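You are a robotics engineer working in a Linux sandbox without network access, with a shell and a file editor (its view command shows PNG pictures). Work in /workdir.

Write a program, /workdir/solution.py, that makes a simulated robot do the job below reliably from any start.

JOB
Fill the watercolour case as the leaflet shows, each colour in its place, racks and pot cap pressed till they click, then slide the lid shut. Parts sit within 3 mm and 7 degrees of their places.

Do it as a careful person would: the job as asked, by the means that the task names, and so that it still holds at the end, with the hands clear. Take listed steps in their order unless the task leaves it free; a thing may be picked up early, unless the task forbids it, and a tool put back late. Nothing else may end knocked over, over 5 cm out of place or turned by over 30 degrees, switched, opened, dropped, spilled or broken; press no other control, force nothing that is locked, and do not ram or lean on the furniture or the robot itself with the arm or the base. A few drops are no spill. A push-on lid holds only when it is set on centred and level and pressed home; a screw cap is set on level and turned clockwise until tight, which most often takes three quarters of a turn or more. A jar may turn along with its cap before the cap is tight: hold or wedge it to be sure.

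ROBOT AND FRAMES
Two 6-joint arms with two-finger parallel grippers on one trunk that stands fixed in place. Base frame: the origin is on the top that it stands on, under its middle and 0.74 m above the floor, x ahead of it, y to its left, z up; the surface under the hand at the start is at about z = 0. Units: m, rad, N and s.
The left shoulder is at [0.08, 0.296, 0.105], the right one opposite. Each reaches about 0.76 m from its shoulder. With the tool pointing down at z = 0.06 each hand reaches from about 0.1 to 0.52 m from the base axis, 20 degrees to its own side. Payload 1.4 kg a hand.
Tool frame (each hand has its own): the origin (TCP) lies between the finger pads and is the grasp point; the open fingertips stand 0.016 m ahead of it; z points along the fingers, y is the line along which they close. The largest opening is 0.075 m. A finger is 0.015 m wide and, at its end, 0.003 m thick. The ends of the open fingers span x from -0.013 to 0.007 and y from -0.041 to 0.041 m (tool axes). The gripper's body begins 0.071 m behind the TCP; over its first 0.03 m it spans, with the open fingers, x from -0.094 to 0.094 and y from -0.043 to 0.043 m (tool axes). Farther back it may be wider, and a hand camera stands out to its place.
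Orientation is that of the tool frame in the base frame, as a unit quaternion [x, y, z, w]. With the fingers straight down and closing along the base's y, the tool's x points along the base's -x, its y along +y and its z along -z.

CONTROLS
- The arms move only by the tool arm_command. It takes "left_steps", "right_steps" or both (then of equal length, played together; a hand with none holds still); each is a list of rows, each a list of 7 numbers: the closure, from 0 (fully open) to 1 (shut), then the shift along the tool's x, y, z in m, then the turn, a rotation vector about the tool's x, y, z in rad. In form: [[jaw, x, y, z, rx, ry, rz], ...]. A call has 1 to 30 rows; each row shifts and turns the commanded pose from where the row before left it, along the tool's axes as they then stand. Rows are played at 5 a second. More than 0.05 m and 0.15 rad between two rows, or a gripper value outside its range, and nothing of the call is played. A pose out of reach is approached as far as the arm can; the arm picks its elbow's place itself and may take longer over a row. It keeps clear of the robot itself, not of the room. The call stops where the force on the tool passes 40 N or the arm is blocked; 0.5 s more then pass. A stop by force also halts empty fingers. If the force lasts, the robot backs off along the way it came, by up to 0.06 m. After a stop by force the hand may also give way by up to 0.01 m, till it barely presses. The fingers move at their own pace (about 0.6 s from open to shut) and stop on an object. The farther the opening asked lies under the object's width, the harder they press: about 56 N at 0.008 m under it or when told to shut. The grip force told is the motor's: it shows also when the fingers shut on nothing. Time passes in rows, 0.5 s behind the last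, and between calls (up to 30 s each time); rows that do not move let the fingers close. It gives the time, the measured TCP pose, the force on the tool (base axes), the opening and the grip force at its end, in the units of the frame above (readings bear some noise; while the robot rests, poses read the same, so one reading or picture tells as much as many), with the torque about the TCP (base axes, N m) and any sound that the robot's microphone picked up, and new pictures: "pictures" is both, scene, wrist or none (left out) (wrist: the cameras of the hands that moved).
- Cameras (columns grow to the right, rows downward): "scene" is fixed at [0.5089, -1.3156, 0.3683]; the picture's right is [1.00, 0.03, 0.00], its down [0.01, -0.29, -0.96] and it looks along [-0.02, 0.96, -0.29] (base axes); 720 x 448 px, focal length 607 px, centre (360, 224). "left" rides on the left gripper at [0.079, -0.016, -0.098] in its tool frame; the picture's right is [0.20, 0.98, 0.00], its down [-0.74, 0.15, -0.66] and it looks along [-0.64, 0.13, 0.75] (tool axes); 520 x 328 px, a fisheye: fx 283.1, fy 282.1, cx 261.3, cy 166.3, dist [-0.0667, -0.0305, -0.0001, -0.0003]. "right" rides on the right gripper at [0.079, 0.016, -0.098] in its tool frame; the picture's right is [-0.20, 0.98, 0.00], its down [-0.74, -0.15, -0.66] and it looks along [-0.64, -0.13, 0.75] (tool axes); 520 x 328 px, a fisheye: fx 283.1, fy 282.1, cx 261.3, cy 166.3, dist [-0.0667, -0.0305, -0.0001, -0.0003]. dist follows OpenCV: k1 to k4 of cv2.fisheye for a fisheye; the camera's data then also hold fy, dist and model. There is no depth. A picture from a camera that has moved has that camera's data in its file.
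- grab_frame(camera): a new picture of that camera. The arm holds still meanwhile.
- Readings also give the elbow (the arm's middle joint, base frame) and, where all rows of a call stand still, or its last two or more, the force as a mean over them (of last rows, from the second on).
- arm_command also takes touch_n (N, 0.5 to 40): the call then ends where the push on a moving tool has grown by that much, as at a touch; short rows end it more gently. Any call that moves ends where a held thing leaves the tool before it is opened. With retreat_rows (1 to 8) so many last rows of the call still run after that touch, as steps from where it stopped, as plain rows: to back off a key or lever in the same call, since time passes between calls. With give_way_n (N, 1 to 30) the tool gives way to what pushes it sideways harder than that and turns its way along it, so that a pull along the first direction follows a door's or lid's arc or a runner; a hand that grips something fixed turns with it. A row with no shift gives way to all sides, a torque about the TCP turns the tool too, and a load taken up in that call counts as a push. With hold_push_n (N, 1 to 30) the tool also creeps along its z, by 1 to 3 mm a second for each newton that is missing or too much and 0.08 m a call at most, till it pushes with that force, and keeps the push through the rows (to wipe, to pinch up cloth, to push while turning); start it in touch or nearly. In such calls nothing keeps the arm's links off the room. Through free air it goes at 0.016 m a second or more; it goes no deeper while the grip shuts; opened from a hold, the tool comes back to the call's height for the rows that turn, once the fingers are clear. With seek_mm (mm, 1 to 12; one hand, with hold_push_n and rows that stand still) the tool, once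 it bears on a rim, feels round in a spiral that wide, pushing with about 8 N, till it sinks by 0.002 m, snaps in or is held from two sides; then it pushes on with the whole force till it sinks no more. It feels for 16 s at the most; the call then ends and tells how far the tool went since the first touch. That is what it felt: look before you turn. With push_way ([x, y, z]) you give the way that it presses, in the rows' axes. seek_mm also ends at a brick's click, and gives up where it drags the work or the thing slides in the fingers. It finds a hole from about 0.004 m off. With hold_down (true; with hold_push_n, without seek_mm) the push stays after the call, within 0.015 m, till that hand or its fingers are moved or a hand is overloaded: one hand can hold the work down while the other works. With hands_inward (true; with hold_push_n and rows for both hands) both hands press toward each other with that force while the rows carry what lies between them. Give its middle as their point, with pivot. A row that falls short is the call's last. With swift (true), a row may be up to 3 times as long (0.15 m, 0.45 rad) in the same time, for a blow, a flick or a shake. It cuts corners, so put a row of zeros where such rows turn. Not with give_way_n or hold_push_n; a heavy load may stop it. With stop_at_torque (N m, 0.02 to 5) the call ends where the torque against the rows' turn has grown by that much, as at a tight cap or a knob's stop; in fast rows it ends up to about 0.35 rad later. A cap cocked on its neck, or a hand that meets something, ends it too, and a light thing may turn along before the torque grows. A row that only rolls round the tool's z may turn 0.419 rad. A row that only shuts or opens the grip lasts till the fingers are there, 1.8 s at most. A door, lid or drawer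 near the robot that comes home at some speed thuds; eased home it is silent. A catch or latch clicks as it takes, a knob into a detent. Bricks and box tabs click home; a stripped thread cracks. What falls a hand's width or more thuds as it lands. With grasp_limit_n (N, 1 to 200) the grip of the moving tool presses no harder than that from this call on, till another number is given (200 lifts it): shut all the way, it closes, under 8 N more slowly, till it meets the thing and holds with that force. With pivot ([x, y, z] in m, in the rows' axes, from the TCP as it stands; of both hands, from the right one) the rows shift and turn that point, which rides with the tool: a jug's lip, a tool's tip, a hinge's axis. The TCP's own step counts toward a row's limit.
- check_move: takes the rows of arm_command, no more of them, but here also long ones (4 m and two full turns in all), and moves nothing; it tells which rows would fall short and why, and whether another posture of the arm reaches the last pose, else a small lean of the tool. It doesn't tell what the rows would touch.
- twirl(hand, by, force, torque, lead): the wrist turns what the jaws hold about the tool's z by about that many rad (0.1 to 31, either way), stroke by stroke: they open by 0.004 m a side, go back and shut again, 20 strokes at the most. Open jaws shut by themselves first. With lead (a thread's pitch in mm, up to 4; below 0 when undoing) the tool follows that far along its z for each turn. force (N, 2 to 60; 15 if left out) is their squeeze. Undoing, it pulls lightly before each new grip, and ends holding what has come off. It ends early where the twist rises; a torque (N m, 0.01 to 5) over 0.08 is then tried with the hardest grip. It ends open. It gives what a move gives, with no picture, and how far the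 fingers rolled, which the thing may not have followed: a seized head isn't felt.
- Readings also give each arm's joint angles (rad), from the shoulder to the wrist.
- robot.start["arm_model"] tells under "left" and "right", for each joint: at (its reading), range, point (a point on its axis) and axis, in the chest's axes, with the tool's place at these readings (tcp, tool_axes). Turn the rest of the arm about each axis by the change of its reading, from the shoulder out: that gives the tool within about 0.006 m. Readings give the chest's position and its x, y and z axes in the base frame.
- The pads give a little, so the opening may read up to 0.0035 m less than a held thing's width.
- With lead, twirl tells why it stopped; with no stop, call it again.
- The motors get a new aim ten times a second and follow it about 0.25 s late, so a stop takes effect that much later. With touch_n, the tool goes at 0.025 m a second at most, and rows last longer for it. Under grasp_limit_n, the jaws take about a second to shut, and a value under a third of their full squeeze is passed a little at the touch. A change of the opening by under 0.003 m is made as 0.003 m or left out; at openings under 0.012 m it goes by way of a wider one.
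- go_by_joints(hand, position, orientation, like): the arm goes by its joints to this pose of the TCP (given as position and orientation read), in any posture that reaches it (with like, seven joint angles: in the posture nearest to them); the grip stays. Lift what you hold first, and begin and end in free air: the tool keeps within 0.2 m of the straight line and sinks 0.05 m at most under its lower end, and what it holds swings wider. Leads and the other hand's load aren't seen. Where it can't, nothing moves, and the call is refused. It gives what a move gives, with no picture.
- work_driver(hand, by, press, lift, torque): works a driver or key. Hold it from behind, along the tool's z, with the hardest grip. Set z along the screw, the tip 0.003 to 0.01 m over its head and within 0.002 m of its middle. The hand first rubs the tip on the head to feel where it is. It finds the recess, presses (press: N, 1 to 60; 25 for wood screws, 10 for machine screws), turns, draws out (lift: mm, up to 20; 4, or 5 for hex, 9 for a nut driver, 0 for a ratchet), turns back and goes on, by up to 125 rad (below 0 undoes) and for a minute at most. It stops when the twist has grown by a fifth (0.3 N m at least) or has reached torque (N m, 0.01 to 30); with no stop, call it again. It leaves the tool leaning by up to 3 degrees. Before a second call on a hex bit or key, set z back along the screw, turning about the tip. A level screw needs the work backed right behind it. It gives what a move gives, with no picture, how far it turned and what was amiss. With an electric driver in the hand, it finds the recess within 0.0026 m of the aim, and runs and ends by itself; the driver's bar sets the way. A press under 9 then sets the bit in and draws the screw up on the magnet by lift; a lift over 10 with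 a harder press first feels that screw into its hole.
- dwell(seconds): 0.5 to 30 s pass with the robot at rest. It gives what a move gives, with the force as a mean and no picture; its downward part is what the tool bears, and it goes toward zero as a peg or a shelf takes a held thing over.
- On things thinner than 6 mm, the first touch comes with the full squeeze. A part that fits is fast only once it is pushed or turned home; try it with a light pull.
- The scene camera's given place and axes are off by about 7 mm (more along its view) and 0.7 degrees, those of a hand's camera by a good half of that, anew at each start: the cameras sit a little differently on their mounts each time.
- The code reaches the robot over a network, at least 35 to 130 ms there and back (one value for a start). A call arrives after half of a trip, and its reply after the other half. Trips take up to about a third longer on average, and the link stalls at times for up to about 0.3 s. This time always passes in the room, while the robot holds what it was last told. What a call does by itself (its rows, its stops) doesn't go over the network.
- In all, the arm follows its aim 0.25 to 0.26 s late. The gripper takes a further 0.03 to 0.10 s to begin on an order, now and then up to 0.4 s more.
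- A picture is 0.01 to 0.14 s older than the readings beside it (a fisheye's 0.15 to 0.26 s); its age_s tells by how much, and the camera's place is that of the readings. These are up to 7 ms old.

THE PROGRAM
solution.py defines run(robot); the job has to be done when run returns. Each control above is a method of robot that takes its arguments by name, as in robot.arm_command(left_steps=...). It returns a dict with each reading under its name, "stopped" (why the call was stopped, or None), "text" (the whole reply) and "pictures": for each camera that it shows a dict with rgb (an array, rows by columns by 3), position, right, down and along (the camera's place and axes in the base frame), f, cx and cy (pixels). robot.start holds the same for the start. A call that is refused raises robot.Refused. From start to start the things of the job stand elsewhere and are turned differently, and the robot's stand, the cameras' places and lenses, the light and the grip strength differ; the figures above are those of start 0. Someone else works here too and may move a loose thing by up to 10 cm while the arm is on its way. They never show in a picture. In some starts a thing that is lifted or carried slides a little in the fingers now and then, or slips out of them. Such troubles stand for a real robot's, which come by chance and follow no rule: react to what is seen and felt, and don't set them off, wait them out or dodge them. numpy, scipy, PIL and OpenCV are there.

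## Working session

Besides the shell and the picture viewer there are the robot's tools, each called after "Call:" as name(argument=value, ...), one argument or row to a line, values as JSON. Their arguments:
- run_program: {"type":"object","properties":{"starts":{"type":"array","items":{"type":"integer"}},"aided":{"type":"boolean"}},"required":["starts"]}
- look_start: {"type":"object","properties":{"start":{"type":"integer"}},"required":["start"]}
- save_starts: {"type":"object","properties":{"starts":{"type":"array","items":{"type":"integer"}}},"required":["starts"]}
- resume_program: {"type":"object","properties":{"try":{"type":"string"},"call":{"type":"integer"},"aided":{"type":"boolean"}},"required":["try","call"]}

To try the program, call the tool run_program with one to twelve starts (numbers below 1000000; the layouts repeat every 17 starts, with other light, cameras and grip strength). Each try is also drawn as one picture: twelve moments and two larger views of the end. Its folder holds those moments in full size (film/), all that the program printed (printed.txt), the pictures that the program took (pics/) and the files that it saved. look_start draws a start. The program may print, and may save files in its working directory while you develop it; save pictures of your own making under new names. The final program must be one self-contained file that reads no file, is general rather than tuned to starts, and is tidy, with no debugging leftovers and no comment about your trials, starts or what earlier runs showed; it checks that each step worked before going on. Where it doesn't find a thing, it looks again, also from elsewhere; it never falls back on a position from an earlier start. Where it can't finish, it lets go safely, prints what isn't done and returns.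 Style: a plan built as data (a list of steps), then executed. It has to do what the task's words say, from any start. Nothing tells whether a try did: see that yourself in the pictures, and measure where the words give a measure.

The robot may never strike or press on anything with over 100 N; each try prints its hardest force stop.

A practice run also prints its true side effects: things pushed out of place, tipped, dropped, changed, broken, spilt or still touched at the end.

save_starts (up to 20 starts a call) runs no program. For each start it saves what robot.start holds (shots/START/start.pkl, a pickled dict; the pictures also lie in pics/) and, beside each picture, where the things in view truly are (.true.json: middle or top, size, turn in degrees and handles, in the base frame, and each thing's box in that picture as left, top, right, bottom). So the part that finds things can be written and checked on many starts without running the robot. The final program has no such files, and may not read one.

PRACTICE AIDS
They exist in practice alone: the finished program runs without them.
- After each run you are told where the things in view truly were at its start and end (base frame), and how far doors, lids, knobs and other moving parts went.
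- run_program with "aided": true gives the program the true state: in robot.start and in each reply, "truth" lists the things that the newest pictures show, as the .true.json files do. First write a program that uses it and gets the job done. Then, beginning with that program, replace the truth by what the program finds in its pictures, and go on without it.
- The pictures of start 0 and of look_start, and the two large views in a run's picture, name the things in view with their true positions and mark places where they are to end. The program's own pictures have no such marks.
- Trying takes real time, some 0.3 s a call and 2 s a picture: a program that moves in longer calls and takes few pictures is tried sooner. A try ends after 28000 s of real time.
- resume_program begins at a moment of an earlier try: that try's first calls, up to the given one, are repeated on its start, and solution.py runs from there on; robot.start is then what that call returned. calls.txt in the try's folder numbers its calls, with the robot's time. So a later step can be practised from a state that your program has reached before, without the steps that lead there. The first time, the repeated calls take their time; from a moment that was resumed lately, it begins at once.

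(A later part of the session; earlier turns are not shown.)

```bash
cd /workdir && cat src/g_room.py
```

```text
# ---------------------------------------------------------------- the room and ways through it

WALL = 0.17
SLATS = [((13, y - 4, 0), (113, y + 4, 14)) for y in (75, -75)]
BRUSH_RESTS = [((-57, y - 3, 0), (-39, y + 3, 13.5)) for y in (55, -48)]
PRONGS = [((x - 2, y - 3, 0), (x + 2, y + 3, 20)) for x in (-55, -41) for y in (55, -48)]
FORKS = [((x - 3, -7.5, 0), (x + 3, 7.5, 34)) for x in (-110, 26.5)]
UPRIGHT, FOLDED, TUCKED = np.array([[0, -0.15, 1.7, 1.3, 0, 0], [0, -0.75, 2.15, 1.2, 0, 0], [0, -0.72, 1.2, 1.4, 0, 0]])
HEADROOM = 0.02


def posture(reach, height, tilt):
    """The angles that hold the tool so far out and up, tilted outward by so many degrees."""
    return inverse(0.105 * UP, shift(reach, 0, height) @ rot_y(-tilt * DEG) @ DOWN)


def moved(arm, q, way):
    """Angles near q that shift the tool by about a way."""
    J = jacobian(arm.root, q, forward(arm.root, q)[:3, 3]) * np.array([1, 1, 1, 0.15, 0.15, 0.15])[:, None]
    q = q + J.T @ np.linalg.solve(J @ J.T + 0.0005 * np.eye(6), np.r_[way, 0, 0, 0])
    return np.clip(q, JOINT_LOW + arm.bend(q) + 0.02, JOINT_HIGH + arm.bend(q) - 0.02)


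class Room:
    """What is known to stand where, and how clear of it an arm stays."""

    def __init__(self, arms, bench):
        self.arms, self.bench = arms, bench
        self.leaflet, self.leaflet_doubt = bench, (0.035, 0.15)
        self.wall = WALL - 0.02     # till the bench has been measured
        self.boards, self.case, self.parts = [], None, []
        self.mishaps = []       # the tool's poses at troubles, to be shunned
        self.phantoms = []      # the kinds and places of parts that a close look didn't find
        self.lost = []          # parts as they were last seen, that haven't turned up since
        self.random = np.random.default_rng(0)

    def other(self, arm):
        return self.arms[1 - self.arms.index(arm)]

    def bodies(self, arm, q):
        """Balls round the parts of the robot that may stand in the way of an arm's camera."""
        return np.vstack([MAST_BALLS, arm_balls(arm.root, q)[0], self.other(arm).balls()])

    def look(self, arm):
        return arm.look(self.bodies(arm, arm.q))

    def put_case(self, T):
        self.case.T = level(T)
        for part in self.parts:
            if part.seat is not None:
                part.T = self.case.T @ part.seat

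    def missing(self, kind):
        return kind.count - sum(part.kind is kind for part in self.parts)

    def vacant(self, part):
        """Whether a part could be where it seems to be, and not in another one or in a wall of the case."""
        others = [other for other in self.parts if other.kind is not LID_KIND
                  and not (part.kind is PAN_KIND and other.kind is RACK_KIND and other.seat is not None)]
        balls = placed(inv(self.case.T) @ part.T, part.kind.balls)
        depth = max((balls[:, 3] - box_distance(balls[:, :3], *MM * np.array(wall))).max() for wall in CASE_WALLS[:4])
        return depth < 0.0035 and not any(part.overlaps(other) for other in others)

    def name_paints(self):
        for pan, name in match_paints(self.parts)[0].items():
            pan.colour = name

    def behind_walls(self, points, eye):
        return behind(apply(inv(self.case.T), points), apply(inv(self.case.T), eye), CASE_WALLS[:4])

    def ground(self, points, soft=0.001, grow=0.0):
        """The height of the table or board under points."""
        half = MM * np.array(BOARD_SIZE) + grow
        beside = [box_distance(apply(inv(board.T), points)[..., :2], -half, half) for board in self.boards]
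        return MM * BOARD_HEIGHT * ramp(np.min(beside, 0), soft, -soft)

    def furniture(self):
        """The boards and the case as boxes: a pose, and a low and a high corner in mm."""
        if self.case is None:
            return [(self.bench, (-600, -750, 0), (0, 750, CASE_HEIGHT))]
        return ([(board.T, *board.kind.boxes[0]) for board in self.boards]
                + [(self.boards[1].T, *box) for box in SLATS + BRUSH_RESTS]
                + [(self.case.T, *box) for box in CASE_WALLS + FORKS])

    def boxes(self, skip=()):
        prongs = [(board.T, *box) for board in self.boards[1:] for box in PRONGS]
        return self.furniture() + prongs + [(part.T, *box) for part in self.parts if part not in skip for box in part.kind.boxes]

    def support(self, points, grow):
        """The height of what lies under points, loose parts aside, with each thing grown a little."""
        heights = np.zeros(len(points))
        for T, low, high in self.furniture() + [(part.T, *part.kind.boxes[0]) for part in self.parts if part.seat is not None]:
            over = box_distance(apply(inv(T), points)[:, :2], MM * np.array(low[:2]), MM * np.array(high[:2])) < grow
            heights[over] = np.maximum(heights[over], T[2, 3] + MM * high[2])
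        return heights

    def settled(self, kind, T, grow=0.0):
        """The pose in which a part comes to rest if let down from the level pose T."""
        points = apply(T, kind.surface)
        points = points[points[:, 2] < points[:, 2].min() + 0.0008]
        support = self.support(points, grow)
        middle, slope = apply(T, kind.middle), np.zeros(2)
        for step in (0.07, 0.012, 0.002):
            slopes = slope + step * np.c_[(*combinations(around(6, 1), around(6, 1)),)]
            lifts = (support - points[:, 2] - slopes @ (points - middle)[:, :2].T).max(1)
            best = (lifts + 0.0005 * norm(slopes)).argmin()
            slope = slopes[best]
        return pose(middle + lifts[best] * UP) @ rot((slope[1], -slope[0], 0)) @ pose(-middle) @ T

    def low_gap(self, balls, boxes):
        """The gap between balls and the table with these boxes on it, as far as it is small."""
        gaps = balls[..., 2] - balls[..., 3]
        low = gaps < MM * CASE_HEIGHT + 2 * HEADROOM
        near, least = balls[low], gaps[low]
        for T, *corners in boxes if len(near) else ():
            corners = MM * np.array(corners)
            centre, size = apply(T, corners.mean(0)), norm(corners[1] - corners[0]) / 2 + 2 * HEADROOM
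            close = norm(near[:, :2] - centre[:2]) - near[:, 3] < size
            gap = box_distance(apply(inv(T), near[close, :3]), *corners) - near[close, 3]
            least[close] = np.minimum(least[close], gap)
        gaps[low] = least
        return gaps.min(-1)

    def plan_gap(self, poses, outline, boxes):
        """Seen from above, how far an outline at each pose stays from boxes, the robot, the leaflet and the table's edge."""
        depth, width = np.array(self.leaflet_doubt) / MM
        boxes = boxes + [(pose(arm.root), *upright(*FOOT / MM)) for arm in self.arms] + [(np.eye(4), *upright(70, 70, 0))]
        boxes.append((self.leaflet, (-depth, -LEAFLET_WIDTH - width, 0), (300, LEAFLET_WIDTH + width, 0)))
        gaps, size = np.full(len(poses), 2 * HEADROOM), norm(outline).max() + 2 * HEADROOM
        for T, low, high, sign in [(*box, 1) for box in boxes] + [(self.bench, (-570, -700), (WALL / MM, 700), -1)]:
            def gap(points):
                return sign * box_distance(points[..., :2], MM * np.array(low[:2]), MM * np.array(high[:2]))
            near = (gaps > -0.03) & (gap(apply(inv(T), poses[:, :3, 3])) < size)
            gaps[near] = np.minimum(gaps[near], in_batches(lambda some: gap(apply(inv(T) @ some, outline)).min(-1), poses[near], 1000))
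        return gaps

    def high_gap(self, balls):
        """The gap between balls and the leaflet, the wall and the camera mast."""
        x, y, z = np.moveaxis(apply(inv(self.leaflet), balls[..., :3]), -1, 0)
        (back, top), (depth, width) = MM * np.array(LEAFLET_TOP), self.leaflet_doubt
        leaflet = np.max([(z * back - x * top) / np.hypot(back, top) - depth, np.abs(y) - MM * LEAFLET_WIDTH - width, z - top - depth], 0)
        wall = self.wall - apply(inv(self.bench), balls[..., :3])[..., 0]
        return np.minimum((np.minimum(leaflet, wall) - balls[..., 3]).min(-1), ball_gap(balls, MAST_BALLS))

    def clearance(self, arm, q, gap, load=None, boxes=None, planning=False):
        """How clear of everything an arm is at each of the angles q, with load as balls in the tool frame."""
        upper, fore, tool = arm_balls(arm.root, q)
        balls = hand_balls(arm.side, gap) if load is None else np.vstack([load, hand_balls(arm.side, gap)])
        hand = placed(tool, balls)
        whole = np.concatenate([hand[..., ::2, :], hand[..., -1:, :], fore, upper[..., 3:, :]], -2)
        other = self.other(arm)
        other = other.outline(self.parked(other) if planning else other.q)
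        return np.min([self.low_gap(np.concatenate([hand, fore[..., -2:, :]], -2), self.boxes([arm.held]) if boxes is None else boxes),
                       self.high_gap(whole), ball_gap(whole, other) - 0.035,
                       2 * arm.self_gap(q, gap), 0.7 * arm.slack(q)], 0)

    def way_out(self, arm, q, length):
        """The shift of the tool, upward or aslant, that gets an arm clearest from some angles."""
        ways = length * unit(UP + np.vstack([0 * UP, *apply(rot_z(np.arange(8) * np.pi / 4), np.outer((0.5, 1.2), (1, 0, 0)))]))
        paths = np.array([np.linspace(q, moved(arm, q, way), 7) for way in ways])
        gaps = np.minimum(self.clearance(arm, paths, arm.gap, arm.load), np.linspace(0.004, 0.03, 7))
        return ways[(gaps.mean(1) + 0.008 * ways[:, 2] / length).argmax()]

    def route(self, arm, goal):
        """Angles that lead to goal with headroom, which is less only near the ends; short steps where it is small."""
        start, random = arm.q, self.random
        gap = max(arm.gap, arm.opening)
        boxes = self.boxes([arm.held]) + [(self.bench, (-600, -750, 0), (0, 750, CASE_HEIGHT - 15))]    # the case may be anywhere

        def paced(vias):
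            path = [start, *vias, goal]
            legs = [np.linspace(a, b, 3 + int(40 * np.abs(a - b) @ (0.7, 0.6, 0.5, 0.3, 0.3, 0.15))) for a, b in zip(path, path[1:])]
            q = np.vstack(legs)
            if arm.slack(q).min() < min(0.01, arm.slack(start)):
                return None
            gaps = self.clearance(arm, q, gap, arm.load, boxes)
            needed = [gaps[end] - 0.002 + 0.03 * np.abs(q - q[end]).max(1) for end in (0, -1)]
            if np.any(gaps < np.minimum(np.min(needed, 0), HEADROOM)):
                return None
            poses = forward(arm.root, q)
            steps = between(poses[:-1], poses[1:])
            lengths = np.max([norm(steps[:, :3]), 0.3 * norm(steps[:, 3:]), 0.3 * np.abs(np.diff(q, axis=0)).max(1)], 0)
            rows = np.r_[0, np.cumsum(lengths / np.clip(0.8 * gaps[1:], 0.01, 0.037))]
            return np.transpose([np.interp(np.linspace(0, rows[-1], int(rows[-1]) + 2)[1:], rows, angles) for angles in q.T])

        def folded(q, like):
            return np.r_[q[0], like[1:5], q[5]]

        tries = [[]]
        for way in [height * UP for height in (0.02, 0.045, 0.08, 0.13)] + [self.way_out(arm, start, 0.05)]:
            a, b = moved(arm, start, way), moved(arm, goal, way)
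            tries += [[a], [b], [a, b]]
        ends = [(start, goal), [moved(arm, q, self.way_out(arm, q, 0.06)) for q in (start, goal)]]
        for like in (posture(0.3, 0.17, 8), posture(0.17, 0.16, 5), FOLDED, TUCKED):
            for first, last in ends:
                a, b = folded(first, like), folded(last, like)
                tries += [[first, *vias, last] for vias in ([a], [b], [a, b])]
        for count in [1] * 30 + [2] * 120 + [3] * 60:
            yaws = np.sort(random.uniform(min(start[0], goal[0]) - 0.6, max(start[0], goal[0]) + 0.6, count))
            first, last = ends[random.integers(2)]
            tries.append([first, *(np.r_[yaw, random.choice([FOLDED, TUCKED, posture(random.uniform(0.16, 0.4), 0.17, 8)])[1:5],
                                         random.choice([start[5], goal[5], random.uniform(-2, 2)])]
                                   for yaw in yaws[::1 if goal[0] > start[0] else -1]), last])
        for vias in tries:
            if (path := paced(vias)) is not None:
                return path
        raise Shortfall(f"the {arm.name} arm has no free way")

    def travel(self, arm, goal, **options):
        for last_try in (False, False, True):
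            with suppress(() if last_try else Shortfall):
                arm.sync()
                return arm.follow(self.route(arm, goal), **options)

    def parked(self, arm):
        """The angles that turn an arm away from the other one, folded over its base if there is little room."""
        yaws = np.outer(arm.side * np.array([1.5, 1.8, 2.1, 2.4, 1.1, 0.7, 0.3, 0, -0.4, -0.8]), np.eye(6)[0])
        goals = np.vstack([UPRIGHT + yaws[:5], TUCKED + yaws])
        return goals[np.argmax([min(self.high_gap(arm.outline(q)), 4 * HEADROOM) + 0.05 * q[1] for q in goals])]
```

```bash
cd /workdir && cat > x23.py <<'E'
RESUME = None
ERR = [0, 0]
VARIANT = 0
def nudge_test(self, arm, step, equal, view):
    room, opening = self.room, arm.grasp.width + 0.008
    self.spot_held(arm, view)
    case = self.spot_case(view)
    tool = case @ step.T @ equal @ arm.grasp.shut
    bottom = tool @ arm.hold
    lowest = np.r_[bottom[:2, 3], apply(bottom, step.kind.rim)[:, 2].min()]
    down = pose(apply(case @ step.T, MM * step.rim * UP) - lowest) @ tool
    level_with = shift(z=apply(case, NUDGE_HEIGHT * UP)[2] - apply(down, TIP)[:, 2].min()) @ down
    past = 0.0085
    sweeps = np.array([[pose(a * sign * tool[:3, 1]) @ T for a, T in ((-0.003, down), (-0.003, level_with), (past, level_with))] for sign in (1, -1)])
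    boxes = room.boxes([arm.held] + [part for part in room.parts if part.kind is POT_KIND and step.kind is CAP_KIND])
    gaps = room.clearance(arm, inverse(arm.root, sweeps), opening, None, boxes).min(1)
    way = tool[:3, 1] * (1, -1)[gaps.argmax()]; side = np.cross(UP, way)
    err = pose(MM * (ERR[0] * way + ERR[1] * side))
    down, start, end = err @ sweeps[gaps.argmax()]; level_with = err @ level_with
    out = []
    def see():
        room.look(arm); t = {x['name']: x for x in SPY.log[-1][3]['truth']}
        if 'pot cap' in t and 'rinsing pot' in t:
            d = (np.array(t['pot cap']['centre']) - t['rinsing pot']['centre']) / MM
            out.append('(%d %d %d t%d)' % (round(d @ way), round(d @ side), d[2] - 11, t['pot cap']['tilt']))
        else: out.append('?')
    arm.glide(*(pose(MM * (z * UP + x * case[:3, 0])) @ down for x, z in ((-4, 32), (-3, 20), (0, 8), (0, -3))), pace=0.008, still=2)
    see(); self.let_go(arm, opening); see()
    arm.glide(start, pace=0.005); see()
    arm.glide(end, pace=0.005); see()
    arm.glide(shift(z=0.003) @ level_with, pace=0.005); see()
    print(ERR, 'way %.0f' % (heading(case[:3, :3].T @ way) / DEG), *out)
def experiment(w):
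    global QUIET
    QUIET = True
    w.survey(); w.install(PLAN[17]); step = replace(PLAN[18], way=nudge_test); w.misfits.append(step.name)
    checkpoint(w, 'a')
    w.confirm = lambda *a: True
    for e in [(0, 0), (-2, 0), (2, 0), (0, 2), (-3, 0), (3.5, 0), (0, -2), (-2, 2), (5, 0)]:
        ERR[:] = e
        try:
            part = w.install(step); part.seat = None; w.due = 0
        except Trouble as t:
            print(e, t); w.recover(False)
E
./build.sh dev.py x23.py
```

```text
(no output)
```

Call:
run_program(
  starts=[203,2],
  aided=true,
)

```text
start 203: the program ran to its end; ended at 530 s after 354 calls; force stops 0; side effects: none; picture: runs/070_start203/film.png
truly, at the start (base frame, m): watercolour case middle [0.316, -0.392, 0.026], turned 50.0 degrees; paint pan middle [0.174, -0.298, 0.007], turned -163.0 degrees; paint pan middle [0.268, 0.035, 0.013], turned -88.0 degrees; paint pan middle [0.134, -0.03, 0.013], turned -45.0 degrees; paint pan middle [0.12, -0.11, 0.013], turned 121.0 degrees; paint pan middle [0.246, 0.137, 0.007], turned -131.0 degrees; paint pan middle [0.064, -0.153, 0.007], turned 44.0 degrees; paint pan middle [0.221, -0.116, 0.013], turned 57.0 degrees; paint pan middle [0.16, -0.197, 0.013], turned 66.0 degrees; paint pan middle [0.34, -0.163, 0.012], turned -176.0 degrees; mixing well middle [0.705, -0.644, 0.012], turned 60.0 degrees; mixing well middle [0.583, -0.551, 0.015], turned -174.0 degrees; rinsing pot middle [0.505, -0.584, 0.016], turned 42.0 degrees; travel brush middle [0.622, -0.533, 0.018], turned -46.0 degrees; sliding lid middle [0.7, -0.457, 0.025], turned -46.0 degrees; pan rack middle [0.363, -0.045, 0.011], turned 145.0 degrees
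truly, at the end (base frame, m): watercolour case middle [0.316, -0.392, 0.026], turned 50.0 degrees; paint pan middle [0.174, -0.298, 0.007], turned -163.0 degrees; paint pan middle [0.268, 0.035, 0.013], turned -88.0 degrees; paint pan middle [0.134, -0.03, 0.013], turned -45.0 degrees; paint pan middle [0.12, -0.11, 0.013], turned 121.0 degrees; paint pan middle [0.246, 0.137, 0.007], turned -131.0 degrees; paint pan middle [0.064, -0.153, 0.007], turned 44.0 degrees; paint pan middle [0.221, -0.116, 0.013], turned 57.0 degrees; paint pan middle [0.16, -0.197, 0.013], turned 66.0 degrees; paint pan middle [0.34, -0.163, 0.012], turned -176.0 degrees; mixing well middle [0.705, -0.644, 0.012], turned 60.0 degrees; mixing well middle [0.583, -0.551, 0.015], turned -174.0 degrees; rinsing pot middle [0.348, -0.312, 0.024], turned -146.0 degrees; travel brush middle [0.622, -0.533, 0.018], turned -46.0 degrees; sliding lid middle [0.7, -0.457, 0.025], turned -46.0 degrees; pan rack middle [0.363, -0.045, 0.011], turned 145.0 degrees
(0, 0) the cap was not gripped
[-2, 0] way 180 ? ? ? ? ?
[2, 0] way 180 ? ? ? ? ?
[0, 2] way -180 ? ? ? ? ?
[-3, 0] way 180 ? ? ? ? ?
[3.5, 0] way 180 ? ? ? ? ?
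[0, -2] way -180 ? ? ? ? ?
[-2, 2] way 180 ? ? ? ? ?
[5, 0] way -180 ? ? ? ? ?

start 2: the program ran to its end; ended at 2030 s after 1225 calls; force stops 0; side effects: none; picture: runs/070_start2/film.png
truly, at the start (base frame, m): watercolour case middle [0.264, -0.086, 0.026], turned -180.0 degrees; paint pan middle [0.278, 0.137, 0.013], turned 71.0 degrees; paint pan middle [0.41, 0.34, 0.013], turned -19.0 degrees; paint pan middle [0.219, 0.355, 0.013], turned -133.0 degrees; paint pan middle [0.425, 0.141, 0.013], turned 63.0 degrees; paint pan middle [0.193, 0.261, 0.013], turned -104.0 degrees; paint pan middle [0.356, 0.354, 0.013], turned 121.0 degrees; paint pan middle [0.269, 0.277, 0.013], turned 174.0 degrees; paint pan middle [0.476, 0.14, 0.013], turned -114.0 degrees; paint pan middle [0.17, 0.177, 0.01], turned -173.0 degrees; paint pan middle [0.345, 0.133, 0.013], turned 158.0 degrees; mixing well middle [0.253, -0.366, 0.015], turned -131.0 degrees; rinsing pot middle [0.164, -0.354, 0.012], turned -179.0 degrees; travel brush middle [0.307, -0.371, 0.018], turned -90.0 degrees; sliding lid middle [0.417, -0.37, 0.025], turned -90.0 degrees; pan rack middle [0.498, 0.283, 0.011], turned -51.0 degrees
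truly, at the end (base frame, m): watercolour case middle [0.264, -0.086, 0.026], turned -180.0 degrees; paint pan middle [0.278, 0.137, 0.013], turned 71.0 degrees; paint pan middle [0.41, 0.34, 0.013], turned -19.0 degrees; paint pan middle [0.219, 0.355, 0.013], turned -133.0 degrees; paint pan middle [0.425, 0.141, 0.013], turned 63.0 degrees; paint pan middle [0.193, 0.261, 0.013], turned -104.0 degrees; paint pan middle [0.356, 0.354, 0.013], turned 121.0 degrees; paint pan middle [0.266, 0.177, 0.013], turned 172.0 degrees; paint pan middle [0.476, 0.14, 0.013], turned -114.0 degrees; paint pan middle [0.17, 0.177, 0.01], turned -173.0 degrees; paint pan middle [0.345, 0.133, 0.013], turned 158.0 degrees; mixing well middle [0.253, -0.366, 0.015], turned -131.0 degrees; rinsing pot middle [0.187, -0.115, 0.03], turned -41.0 degrees; travel brush middle [0.307, -0.37, 0.018], turned -90.0 degrees; sliding lid middle [0.417, -0.37, 0.025], turned -90.0 degrees; pan rack middle [0.498, 0.283, 0.011], turned -51.0 degrees
[0, 0] way 150 ? ? ? ? ?
[-2, 0] way 150 ? ? ? ? ?
(2, 0) the cap did not come along
(0, 2) the pot cap was not found
(-3, 0) the pot cap was not found
(3.5, 0) the pot cap was not found
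(0, -2) the pot cap was not found
(-2, 2) the pot cap was not found
(5, 0) the pot cap was not found
```

```bash
cd /workdir && python3 - <<'E'
from vw import *
from collections import Counter
for r in ('070_start203','070_start2/'):
    L=pickle.load(open('runs/'+r+'/log.pkl','rb'))['log']
    print(Counter(t['name'] for e in L for t in e[3].get('truth') or []))
    print([t for e in L for t in e[3].get('truth') or [] if 'cap' in t['name']][-1:])
E
W=140 ./ev.sh 070_start2 0 330 | tail -22; W=140 ./ev.sh 070_start203 0 230 | tail -32 | head -22
```

```text
Counter({'paint pan': 3213, 'mixing well': 708, 'watercolour case': 354, 'rinsing pot': 354, 'travel brush': 354, 'sliding lid': 354, 'pan rack': 327})
[]
Counter({'paint pan': 12250, 'mixing well': 2194, 'watercolour case': 1225, 'rinsing pot': 1225, 'travel brush': 1225, 'sliding lid': 1225, 'pan rack': 256})
[]
116 SITS pot [0.59, 0.64, 0.67, 0.52] [2.2 0.4 1.2] T(-1.0 0.2 2.6 y-45 t9)
116 == nudge [2.2 0.4 1.2] cost 0.0
121 nudged [2.1 1.0 0.6 | 0.5 -0.1 -0.2] [3.  3.  0.9]
126 SITS pot [0.5, 0.57] [-0.1  0.4 -1.4] T(1.0 0.2 -0.4 y-39 t0)
126 == pot cap right True cost 0.5 r 0.22 tilt 0>0 w 43 c 0.0
129 spot cap [0.90] [-0.0 0.9 2.1 | 0.0 0.0 0.0] tilt 0
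132 spot cap [0.87] [0.9 0.4 -0.1 | -0.0 0.1 0.0] tilt 0
134 gap 42.9 19.3 [ 0.3 -0.3 -1.4]
139 held [0.71, 0.72, 0.72] 31 [-0.6 0.1 0.4 | 0.1 0.0 -0.0] gap 42.9
152 == pot cap right True cost 0.0 r 0.22 tilt 0>0 w 43 c 0.0
155 spot cap [0.81] [2.3 -0.5 1.0 | -0.0 0.0 0.0] tilt 0
157 spot cap [0.56] [-0.5 0.6 -0.1 | 0.0 0.1 -0.0] tilt 0
158 gap 42.9 18.3 [ 1.  -0.1 -0.4]
162 held [0.59, 0.65, 0.61] 29 [-0.0 -0.4 -0.0 | -0.2 0.1 0.0] gap 42.9
175 == pot cap right True cost 0.0 r 0.22 tilt 0>0 w 43 c 0.0
178 spot cap [0.49] [-9.6 -9.8 -0.2 | 0.0 0.0 -0.0] tilt 0
178 replan gap -2.8 [-9.6 -9.8 0.0 | 0.0 0.0 -0.0]
178 == pot cap right True cost 2.9 r 0.21 tilt 8>8 w 43 c 0.0
181 spot cap [0.57] [-0.7 -1.7 1.0 | -0.0 0.0 0.0] tilt 0
183 spot cap [0.51] [1.4 1.1 1.4 | 0.0 -0.0 -0.0] tilt 0
186 gap 38.6 17.6 [ 0.5  1.8 -0.2]
235 search 10 views; found [(well, (0.84))] 17
74 spot pot [0.58] [-2.8 0.6 -0.3 | 0.7 4.7 2.3] tilt 21
83 gap 36.4 15.7 [-1.1  2.5 -2. ]
88 held [0.57, 0.80, 0.78] 52 [3.3 0.1 3.1 | -1.1 9.6 -0.1] gap 36.4
91 open T(-4.4 2.9 4.6 y-17 t12)
97 SITS pot [0.73, 0.68] [-0.3  0.6 -1.4] T(-0.4 -0.2 -0.4 y-15 t0)
97 == pot cap right False cost 2.9 r 0.66 tilt 48>45 w 43 c 0.0
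100 spot cap [0.89, 0.44] [5.1 3.5 2.5 | -1.2 -1.9 -1.9] tilt 12
103 spot cap [0.44] [-8.7 4.8 0.1 | 0.4 0.6 0.6] tilt 12
105 gap 0.7 0.1 [-7.1  1.5 -0.2]
136 search 10 views; found [(brush, (0.77)), (cap, (0.94)), (well, (0.86)), (well, (0.49))] 18
143   again [(lid, (0.92)), (rack, (0.91)), (rack, (0.83)), (orange, (0.81)), (black, (0.8)), (red, (0.77)), (brown, (0.74)), (teal, (0.73))
143 == pot cap right False cost 3.7 r 0.66 tilt 45>45 w 43 c 0.0
147 spot cap [0.86, 0.45] [2.7 -1.6 -0.2 | -2.9 -1.9 -2.5] tilt 13
150 spot cap [0.51] [-4.2 5.3 -1.0 | 0.6 1.0 0.9] tilt 13
155 gap 41.8 16.4 [-2.1 -1.  -0.6]
159 held [0.63, 0.41, 0.65] 22 [-3.3 0.9 -0.3 | 0.8 0.0 -0.8] gap 41.8
165 spot cap [0.93] [4.6 2.3 -1.9 | -0.1 0.2 0.0] tilt 0
165 == pot cap right True cost 1.0 r 0.39 tilt 0>0 w 43 c 0.0
168 spot cap [0.94] [-2.3 0.2 1.0 | 0.0 0.0 -0.0] tilt 0
171 spot cap [0.86] [-0.2 -0.1 -0.2 | 0.2 0.1 -0.1] tilt 0
173 gap 42.1 16.5 [-1.1  0.2 -1.6]
177 held [0.74, 0.74, 0.74] 29 [-0.3 0.3 0.1 | -0.1 -0.1 -0.0] gap 42.1
```

```bash
cd /workdir && python3 - <<'E'
from vw import *
V,_=views_of('070_start2/'.rstrip('/')) if 0 else views_of('/workdir/runs/070_start2')
cs=[c for c in V if 139<c<152 or 162<c<176];print(cs)
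ims=[]
for c in cs:
    v=V[c];p=apply(v.e['case'],MM*np.array([83,27.8,36]))
    im=crop(canvas(v,1.6,.8),v,p,62,1.6).copy();cv2.putText(im,str(c),(4,16),0,.55,(0,255,255),2);ims.append(im)
sheet(ims,6)
E
```

```text
[141, 144, 146, 148, 150, 164, 167, 169, 171, 173, 175]
```

View /workdir/pics/a.png

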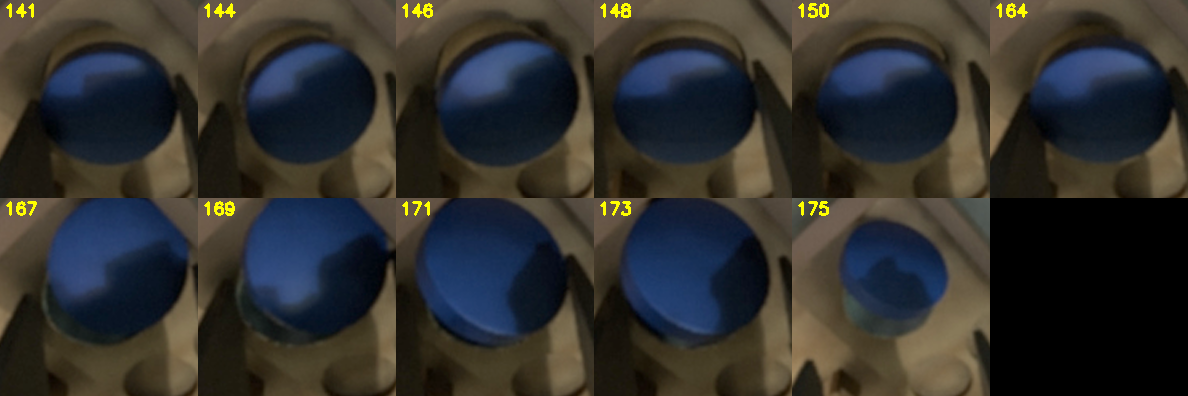

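```bash
cd /workdir && python3 vw.py 070_start203 100 103 147 150 -s 1.8 -z 82 -c 4; awk '$1>=100 && $1<=105 || $1>=147 && $1<=155' runs/070_start203/notes.txt | cut -c1-130
```

```text
100 spot cap None ['0.89', '0.44'] [5.1 3.5 2.5 | -1.2 -1.9 -1.9] tilt 12
102 feel: seen 1.0 felt [4.4 4.4] [0.4 0.  3.4] step 14 depth 8
103 spot cap None ['0.44'] [-8.7 4.8 0.1 | 0.4 0.6 0.6] tilt 12
103 miss [-12.6  -2.1  15.3]
105 gap 0.7 0.1 [-7.1  1.5 -0.2]
147 spot cap None ['0.86', '0.45'] [2.7 -1.6 -0.2 | -2.9 -1.9 -2.5] tilt 13
149 feel: seen 2.5 felt [3.2 3.2] [-0.6 -0.3  4.5] step 14 depth 8
150 spot cap None ['0.51'] [-4.2 5.3 -1.0 | 0.6 1.0 0.9] tilt 13
150 miss [-8.6 -4.4  5.3]
152 settle [-5.8 -2.3  0.2] [5000.0 3000.0 -3000.0 | 1260.5 114.6 -0.0] [3500.0 700.0 -500.0 | 183.3 68.8 40.1]
152 miss [-5.8 -2.3  0.2]
154 settle [-3.2 -0.5 -1.8] [4000.0 9000.0 -7000.0 | 229.2 -171.9 171.9] [2600.0 1600.0 -1600.0 | 51.6 -40.1 51.6]
155 gap 41.8 16.4 [-2.1 -1.  -0.6]
```

View /workdir/pics/a.png

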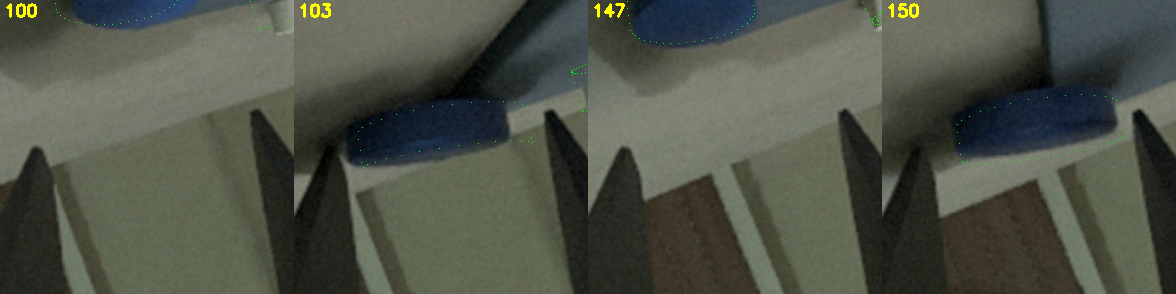

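```bash
cd /workdir && cat > t136.py <<'E'
import re,glob,numpy as np
R=[]
for d in sorted(glob.glob('runs/06[2-9]_*')):
    try: L=open(d+'/notes.txt').readlines()
    except Exception: continue
    for i,l in enumerate(L):
        m=re.match(r"(\d+) down \[(\S+) (\S+) (\S+) ",l)
        if not m: continue
        kind=None;bad=0
        for x in L[i+1:i+60]:
            s=re.match(r"\d+ SITS (\w+)",x)
            if s: kind=kind or s[1]
            if '== nudge' in x or 'TROUBLE' in x: bad=1;break
            if ' STEP ' in x: break
        R.append((kind,np.hypot(float(m[2]),float(m[3])),float(m[4]),bad,d[5:],m[1]))
for k in ('well','pot','cap'):
    A=[r for r in R if r[0]==k];print(k,len(A),np.percentile([r[1] for r in A],[10,50,75,90,100]).round(1),'bad',[(round(r[1],1),r[2],r[4],r[5]) for r in A if r[3]])
E
python3 t136.py | sed 's/np.float64//g'
```

```text
well 70 [1.5 2.3 2.6 3.1 3.8] bad [((2.4), 0.8, '062_start67', '685'), ((2.1), 8.5, '062_start67', '802')]
pot 33 [1.5 2.4 2.8 3.1 4.2] bad [((1.5), -2.5, '069_start207', '797')]
cap 41 [0.9 2.  2.5 3.  3.3] bad [((0.2), 1.0, '064_start69', '205'), ((1.6), -2.4, '064_start69', '282'), ((1.3), 2.6, '064_start78', '511'), ((1.8), 3.7, '064_start78', '652'), ((1.9), 2.6, '064_start78', '802'), ((1.4), 4.2, '064_start78', '864'), ((2.2), 2.5, '064_start78', '930'), ((1.7), 3.8, '064_start78', '1076'), ((0.6), 3.1, '064_start78', '1141'), ((1.8), 1.3, '064_start78', '1204'), ((2.0), 4.4, '064_start78', '1343'), ((2.7), 1.1, '069_start203', '941')]
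```

```bash
cd /workdir && cat > t137.py <<'E'
from vw import *
import re
R=[]
for d in sorted(glob.glob('runs/06[2-3]_*')+glob.glob('runs/069_*')):
    try: L=open(d+'/notes.txt').readlines();P=pickle.load(open(d+'/log.pkl','rb'))
    except Exception: continue
    lags={e['call']:e for e in P['lags']};cases={e['call']:e['case'] for e in P['views']}
    for l in L:
        m=re.match(r"(\d+) down \[(\S+) (\S+) (\S+) \| (\S+) (\S+) (\S+)\]",l)
        if not m or int(m[1]) not in lags: continue
        e=lags[int(m[1])];root=np.array([.06,.3 if e['arm']=='left' else -.3,.105]);T=forward(root,e['q']);W=forward(root,e['path'][-1])
        err=(apply(T,PAD)-apply(W,PAD))/MM;r=unit((T[:3,3]-root)*(1,1,0));C=cases[max(c for c in cases if c<=int(m[1]))]
        R.append([err@r,err@np.cross(UP,r),*(err@C[:3,:3]),norm((T[:3,3]-root)[:2]),r@C[:3,0]])
R=np.array(R);print(len(R));print(R.mean(0).round(2),R.std(0).round(2))
for s in (R[:,6]>.4,abs(R[:,6])<=.4,R[:,6]<-.4): print(s.sum(),R[s].mean(0).round(2),R[s].std(0).round(2))
print(np.corrcoef(R[:,0],R[:,4])[0,1])
E
python3 t137.py
```

```text
91
[-2.12 -0.21  0.2   1.07  2.87  0.31 -0.07] [0.8  1.12 1.72 1.51 1.82 0.08 0.6 ]
29 [-2.25 -0.17 -1.48  1.24  2.61  0.36  0.66] [0.65 1.11 1.   1.43 1.23 0.04 0.18]
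29 [-1.84 -0.32 -0.06  0.64  2.6   0.26 -0.07] [0.92 0.85 1.   1.91 1.67 0.07 0.22]
33 [-2.24 -0.14  1.9   1.29  3.35  0.31 -0.71] [0.74 1.32 0.99 1.03 2.24 0.08 0.2 ]
-0.19799616532827638
```

```bash
cd /workdir && python3 - <<'E'
from ed import *
f='src/f_parts.py'
sub(f,'''"""Several views merged into a plan of the edges that lie at a height over the ground."""''','''"""Several views merged into a plan of the edges, and of what is blue, at a height over the ground."""''')
sub(f,"edges, self.seen = np.zeros(x.shape + (2,), np.float32), np.zeros(x.shape, np.float32)","edges, (self.seen, self.blue) = np.zeros(x.shape + (2,), np.float32), np.zeros((2, *x.shape), np.float32)")
sub(f,"            self.seen[window] += weight\n","            self.seen[window] += weight\n            self.blue[window] += weight * ramp(warmth(plan), -0.5, -0.8)\n")
cut(f,"        best /= len(wire)\n","\x00" if 0 else "        return [pose(self.points[r, c]) @ rot_z(turn[r, c])",'''        return [pose(self.points[spot]) @ rot_z(turn[spot]) for spot in summits(best / len(wire), 0.17)[:80]]

    def blue_spots(self):
        """The middles of wide blue things, the widest first."""
        share = cv2.GaussianBlur(self.blue / (self.seen + 0.01), (0, 0), 8)
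        return [pose(self.points[spot]) for spot in summits(share, 0.35)[:4]]
XXX''')
s=open(f).read();i=s.index('XXX');s=s[:i]+s[s.index('\n',i)+1:]
s=s.replace("class Mosaic:",'''def summits(plan, least):
    """The row and column of each local maximum that is high enough, the highest first."""
    rows, columns = np.nonzero((plan == cv2.dilate(plan, np.ones((9, 9)))) & (plan > least))
    return sorted(zip(rows, columns), key=lambda spot: -plan[spot])


class Mosaic:''')
open(f,'w').write(s)
f='src/i_find.py'
sub(f,'''    return [level(T) @ rot_z(end) @ rest for T in plan.peaks(wire, 0 if kind.round and standing else np.pi)
            for end in HALF_TURN[:2 - standing]]''','''    places = plan.blue_spots() if kind is CAP_KIND and standing else []
    places += plan.peaks(wire, 0 if kind.round and standing else np.pi)
    return [level(T) @ rot_z(end) @ rest for T in places for end in HALF_TURN[:2 - standing]]''')
f='src/k_handler.py'
sub(f,"        size = kind.half.max()\n","        size, height = kind.half.max(), max(height, 0.003 * ramp(unit(view.eye - part.middle)[2], 0.5, 0.2))\n")
sub(f,"        part.T = pose((felt - error) * ray / ray[2]) @ part.T\n","        way = ray * ray[2] + 0.12 * UP\n        part.T = pose((felt - error) * way / way[2]) @ part.T\n")
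f='src/l_worker.py'
sub(f,"        past = 0.0105 if step.kind is WELL_KIND else 0.0085\n","        aside, past = {WELL_KIND: (0.003, 0.0105), POT_KIND: (0.003, 0.0085), CAP_KIND: (0.0022, 0.0085)}[step.kind]\n")
sub(f,"((-0.003, down), (-0.003, level_with), (past, level_with))","((-aside, down), (-aside, level_with), (past, level_with))")
sub(f,'''        arm.glide(*(pose(MM * (z * UP + x * case[:3, 0])) @ down for x, z in ((-4, 32), (-3, 20), (0, 8), (0, -3))), pace=0.008, still=2)
        note("down", between(down, arm.tool), truth(step.kind.name, np.array(step.seat) + step.kind.middle / MM))
''','''        bias = 0.0018 * unit((down[:3, 3] - arm.root) * (1, 1, 0))     # the hand draws in as it bears down
        arm.glide(*(pose(MM * (z * UP + x * case[:3, 0])) @ down for x, z in ((-4, 32), (-3, 20))), pace=0.008, still=0)
        for attempt in range(4):
            arm.glide(pose(bias + 0.008 * UP) @ down, pose(bias - 0.003 * UP) @ down, pace=0.008, still=2)
            miss = (apply(down, PAD) - apply(arm.tool, PAD)) * (1, 1, 0)
            note("down", between(down, arm.tool), miss / MM)
            if norm(miss) < 0.4 * aside + 0.0003 * (attempt + 1):
                break
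            bias += 0.8 * miss
''')
E
./build.sh; sed -n '/^class Mosaic/,$p' src/f_parts.py | tail -16;  python3 t125.py 069_start203 t3 956-980 981-992; python3 - <<'E'
from vw import *
V,_=views_of('/workdir/runs/070_start2');print([c for c in V if 186<c<=240])
E
```

```text
        height, width = self.seen.shape
        best, turn = np.full((height, width), -1, np.float32), np.zeros((height, width))
        for yaw in np.arange(0, period + 1e-6, np.clip(0.003 / norm(wire[:, :2]).max(), 0.035, 0.17)):
            spots = np.round(apply(rot_z(yaw), wire[:, :3]) / self.STEP).astype(int) + 100
            ways = np.round((np.arctan2(wire[:, 4], wire[:, 3]) + yaw) * self.WAYS / np.pi).astype(int) % self.WAYS
            total = np.zeros((height, width), np.float32)
            for (u, v, _), way in zip(spots, ways):
                total += self.maps[way][v:v + height, u:u + width]
            turn[total > best] = yaw
            np.maximum(best, total, out=best)
        return [pose(self.points[spot]) @ rot_z(turn[spot]) for spot in summits(best / len(wire), 0.17)[:80]]

    def blue_spots(self):
        """The middles of wide blue things, the widest first."""
        share = cv2.GaussianBlur(self.blue / (self.seen + 0.01), (0, 0), 8)
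        return [pose(self.points[spot]) for spot in summits(share, 0.35)[:4]]
8 4 4s 
[192, 195, 198, 201, 204, 207, 210, 213, 220, 223, 226, 229, 232, 235, 238]
```

```bash
cd /workdir && cat > t138.py <<'E'
from dl import *
w=loadck(sys.argv[1],sys.argv[2]);room=w.room;V,_=views_of(sys.argv[1]);lib.note=lambda *a:None
def rng(s): a,b=map(int,s.split('-'));return [v for c,v in V.items() if a<=c<=b]
cv=w.aligned(rng(sys.argv[3]));room.parts=[p for p in room.parts if p.seat is not None]
hull=apply(room.case.T,CASE_KIND.corners);C=inv(room.case.T)
floors={z:cache(lambda h,z=z:Mosaic(cv,lambda p,s:z+0*p[...,0],hull[:,:2].min(0),hull[:,:2].max(0),h)) for z in MM*np.array([14,21,28,36])}
for z,f in floors.items(): print(z,[((apply(C,T[:3,3])/MM).round().tolist(),room.vacant(Part(CAP_KIND,level(T)))) for T in f(.011).blue_spots()])
for lean in (0,1):
    P=parts_in_case(room,CAP_KIND,np.eye(4),cv,floors,lean)
    for p in sorted(P,key=lambda p:-p.score)[:4]: print(lean,'%.2f %.2f'%(p.score,merit(room,p)),(apply(C,p.middle)/MM).round(),'t%.0f'%(tilt_of(p.T)/DEG),room.vacant(p),p.tone)
E
python3 t138.py 069_start203 t3 981-992; grep -n "def level" -A6 src/a_geometry.py
```

```text
0.014 [([86.0, 47.0, 25.0], np.False_), ([-83.0, -27.0, 25.0], True)]
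0.021 [([86.0, 44.0, 32.0], np.False_), ([-80.0, -25.0, 32.0], True)]
0.028 [([87.0, 43.0, 39.0], np.False_), ([-77.0, -22.0, 39.0], True)]
0.036000000000000004 [([87.0, 41.0, 47.0], np.False_), ([-75.0, -20.0, 47.0], True)]
0 0.93 0.93 [87. 44. 34.] t36 False [ 6.556   8.7296 12.8785]
0 0.78 0.78 [87. 44. 32.] t35 False [ 6.7211  8.9709 13.1754]
0 0.61 0.61 [87. 45. 33.] t48 False [ 6.9982  9.2893 13.6251]
0 0.47 0.36 [-78. -26.  27.] t47 False [ 7.229  10.102  12.5095]
1 0.93 0.93 [87. 44. 34.] t36 False [ 6.5535  8.7255 12.8739]
1 0.93 0.93 [87. 44. 34.] t36 False [ 6.5656  8.7213 12.8853]
1 0.93 0.93 [87. 44. 34.] t36 False [ 6.5659  8.7199 12.8749]
1 0.92 0.92 [87. 44. 34.] t36 False [ 6.5537  8.7273 12.8801]
115:def level(T, z=0.0):
116-    return flat(*T[:2, 3], yaw_of(T), z)
117-
118-
119:def levelled(T):
120-    """T turned the short way so that one of its axes stands upright."""
121-    axis = np.abs(T[2, :3]).argmax()
122-    way = np.cross(T[:3, axis] * np.sign(T[2, axis]), UP)
123-    return nudge(T, np.r_[0, 0, 0, unit(way) * np.arcsin(norm(way))])
124-
125-
```

```bash
cd /workdir && python3 - <<'E'
from ed import *
sub('src/g_room.py','''        others = [other for other in self.parts if other.kind is not LID_KIND
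                  and not (part.kind is PAN_KIND and other.kind is RACK_KIND and other.seat is not None)]
''','''        others = [other for other in self.parts if other.kind is not LID_KIND
                  and not (other.kind is HOLDERS.get(part.kind) and other.seat is not None)]
''')
sub('src/f_parts.py',"LOOK_ALIKES =","HOLDERS = {PAN_KIND: RACK_KIND, CAP_KIND: POT_KIND}\nLOOK_ALIKES =")
sub('src/f_parts.py',"""        return any(box_distance(apply(inv(a.T), b.middle) - a.kind.middle, -a.kind.half, a.kind.half) < 0.9 * b.kind.half[:2].min()
                   for a, b in ((self, other), (other, self)))""","""        axes = 2 if other.seat is None else 3      # a part may lean on a seated one
        return any(box_distance(apply(inv(a.T), b.middle) - a.kind.middle, -a.kind.half, a.kind.half) < 0.9 * b.kind.half[:axes].min()
                   for a, b in ((self, other), (other, self)))""")
sub('src/j_grasps.py',"""        beneath = [other for other in room.parts if other.seat is not None and other.kind in (RACK_KIND, POT_KIND)
                   and norm((other.T - seat)[:2, 3]) < other.kind.half.max()]
""","""        beneath = [other for other in room.parts if other.seat is not None and other.kind is HOLDERS.get(kind)
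                   and norm((other.T - seat)[:2, 3]) < other.kind.half.max()]
""")
sub('src/l_worker.py',"[part for part in room.parts if part.kind is POT_KIND and step.kind is CAP_KIND]","[part for part in room.parts if part.kind is HOLDERS.get(step.kind)]")
E
grep -n "beneath" -B1 -A3 src/j_grasps.py | head -12; ./build.sh; python3 t125.py 069_start203 t3 956-980 981-992; W=150 ./ev.sh 069_start210 1205 1390
```

```text
180-    if seat is not None:
181:        beneath = [other for other in room.parts if other.seat is not None and other.kind is HOLDERS.get(kind)
182-                   and norm((other.T - seat)[:2, 3]) < other.kind.half.max()]
183:        goals = [options(seat, False, beneath, True)]
184-        goals[0][0] = 2 * goals[0][0] + [[grasp.fitting if arm in fitters else np.inf for grasp in grasps] for arm in arms]
185-    ways = [(price(here, goal), goal) for goal in goals]
186-    if np.isfinite(here[0]).any() and min([cost for cost, _ in ways], default=np.inf) > 3.5:
8 4 1s cap(347 -302 34 t36 s0.93)
1213 SITS pot [0.57, 0.72] [-0.6 -0.  -0.5]
1213 STEP pot cap s18 1937s
1213 == drag cap gain 2.4 [-5.7  0.  10. ] [-48.   83.1   0. ] tilt 50
1216 spot cap [0.65, 0.61] [-2.1 -0.8 2.8 | 0.0 -0.1 -0.1] tilt 0
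1219 drawn [-53.3  83.9  -0. ] [-4.7 1.6 -10.5 | 0.8 1.3 -0.1] [ 4.8 -3.5  1.2]
1222 spot cap [0.12] [-20.7 -14.6 -0.6 | -0.0 0.0 0.0] tilt 0
1222 TROUBLE pot cap the cap is not where it was t8 1952s
1250 search 9 views; found [(brush, (0.77)), (cap, (0.68))] 18
1250 STEP pot cap
1250 == drag cap gain 2.3 [-0.  0. 10.] [-48.   83.1   0. ] tilt 50
1253 spot cap [0.65] [3.9 -0.7 2.7 | 0.2 0.1 -0.1] tilt 1
1256 drawn [-50.6  86.5  -0. ] [-5.6 1.3 -11.0 | 0.9 1.5 -0.2] [ 3.  -4.4  1.3]
1259 spot cap [0.11] [-13.9 -15.1 -1.8 | 0.0 -0.0 -0.0] tilt 0
1259 TROUBLE pot cap the cap is not where it was t9 1987s
1374 search 34 views; found [(lid, (0.91)), (brush, (0.7)), (cap, (0.67))] 18
1374 STEP pot cap
1374 == drag cap gain 2.3 [-0. -0. 10.] [-48.   83.1   0. ] tilt 53
1378 spot cap [0.58] [-1.2 -1.7 2.0 | 0.0 -0.2 -0.1] tilt 0
1382 drawn [-47.6  84.7  -0. ] [-2.9 0.3 -2.4 | 0.2 0.3 -0.1] [ 3.8 -3.6  1.5]
1385 spot cap [0.55] [7.2 -4.8 0.0 | -0.1 0.3 0.0] tilt 0
1385 == pot cap right False cost 1.4 r 0.63 tilt 45>45 w 43 c 0.0
1388 spot cap [0.38] [-0.3 -1.5 0.9 | 0.1 0.2 -0.1] tilt 1
1388 TROUBLE pot cap the cap is not where it was t10 2111s
```

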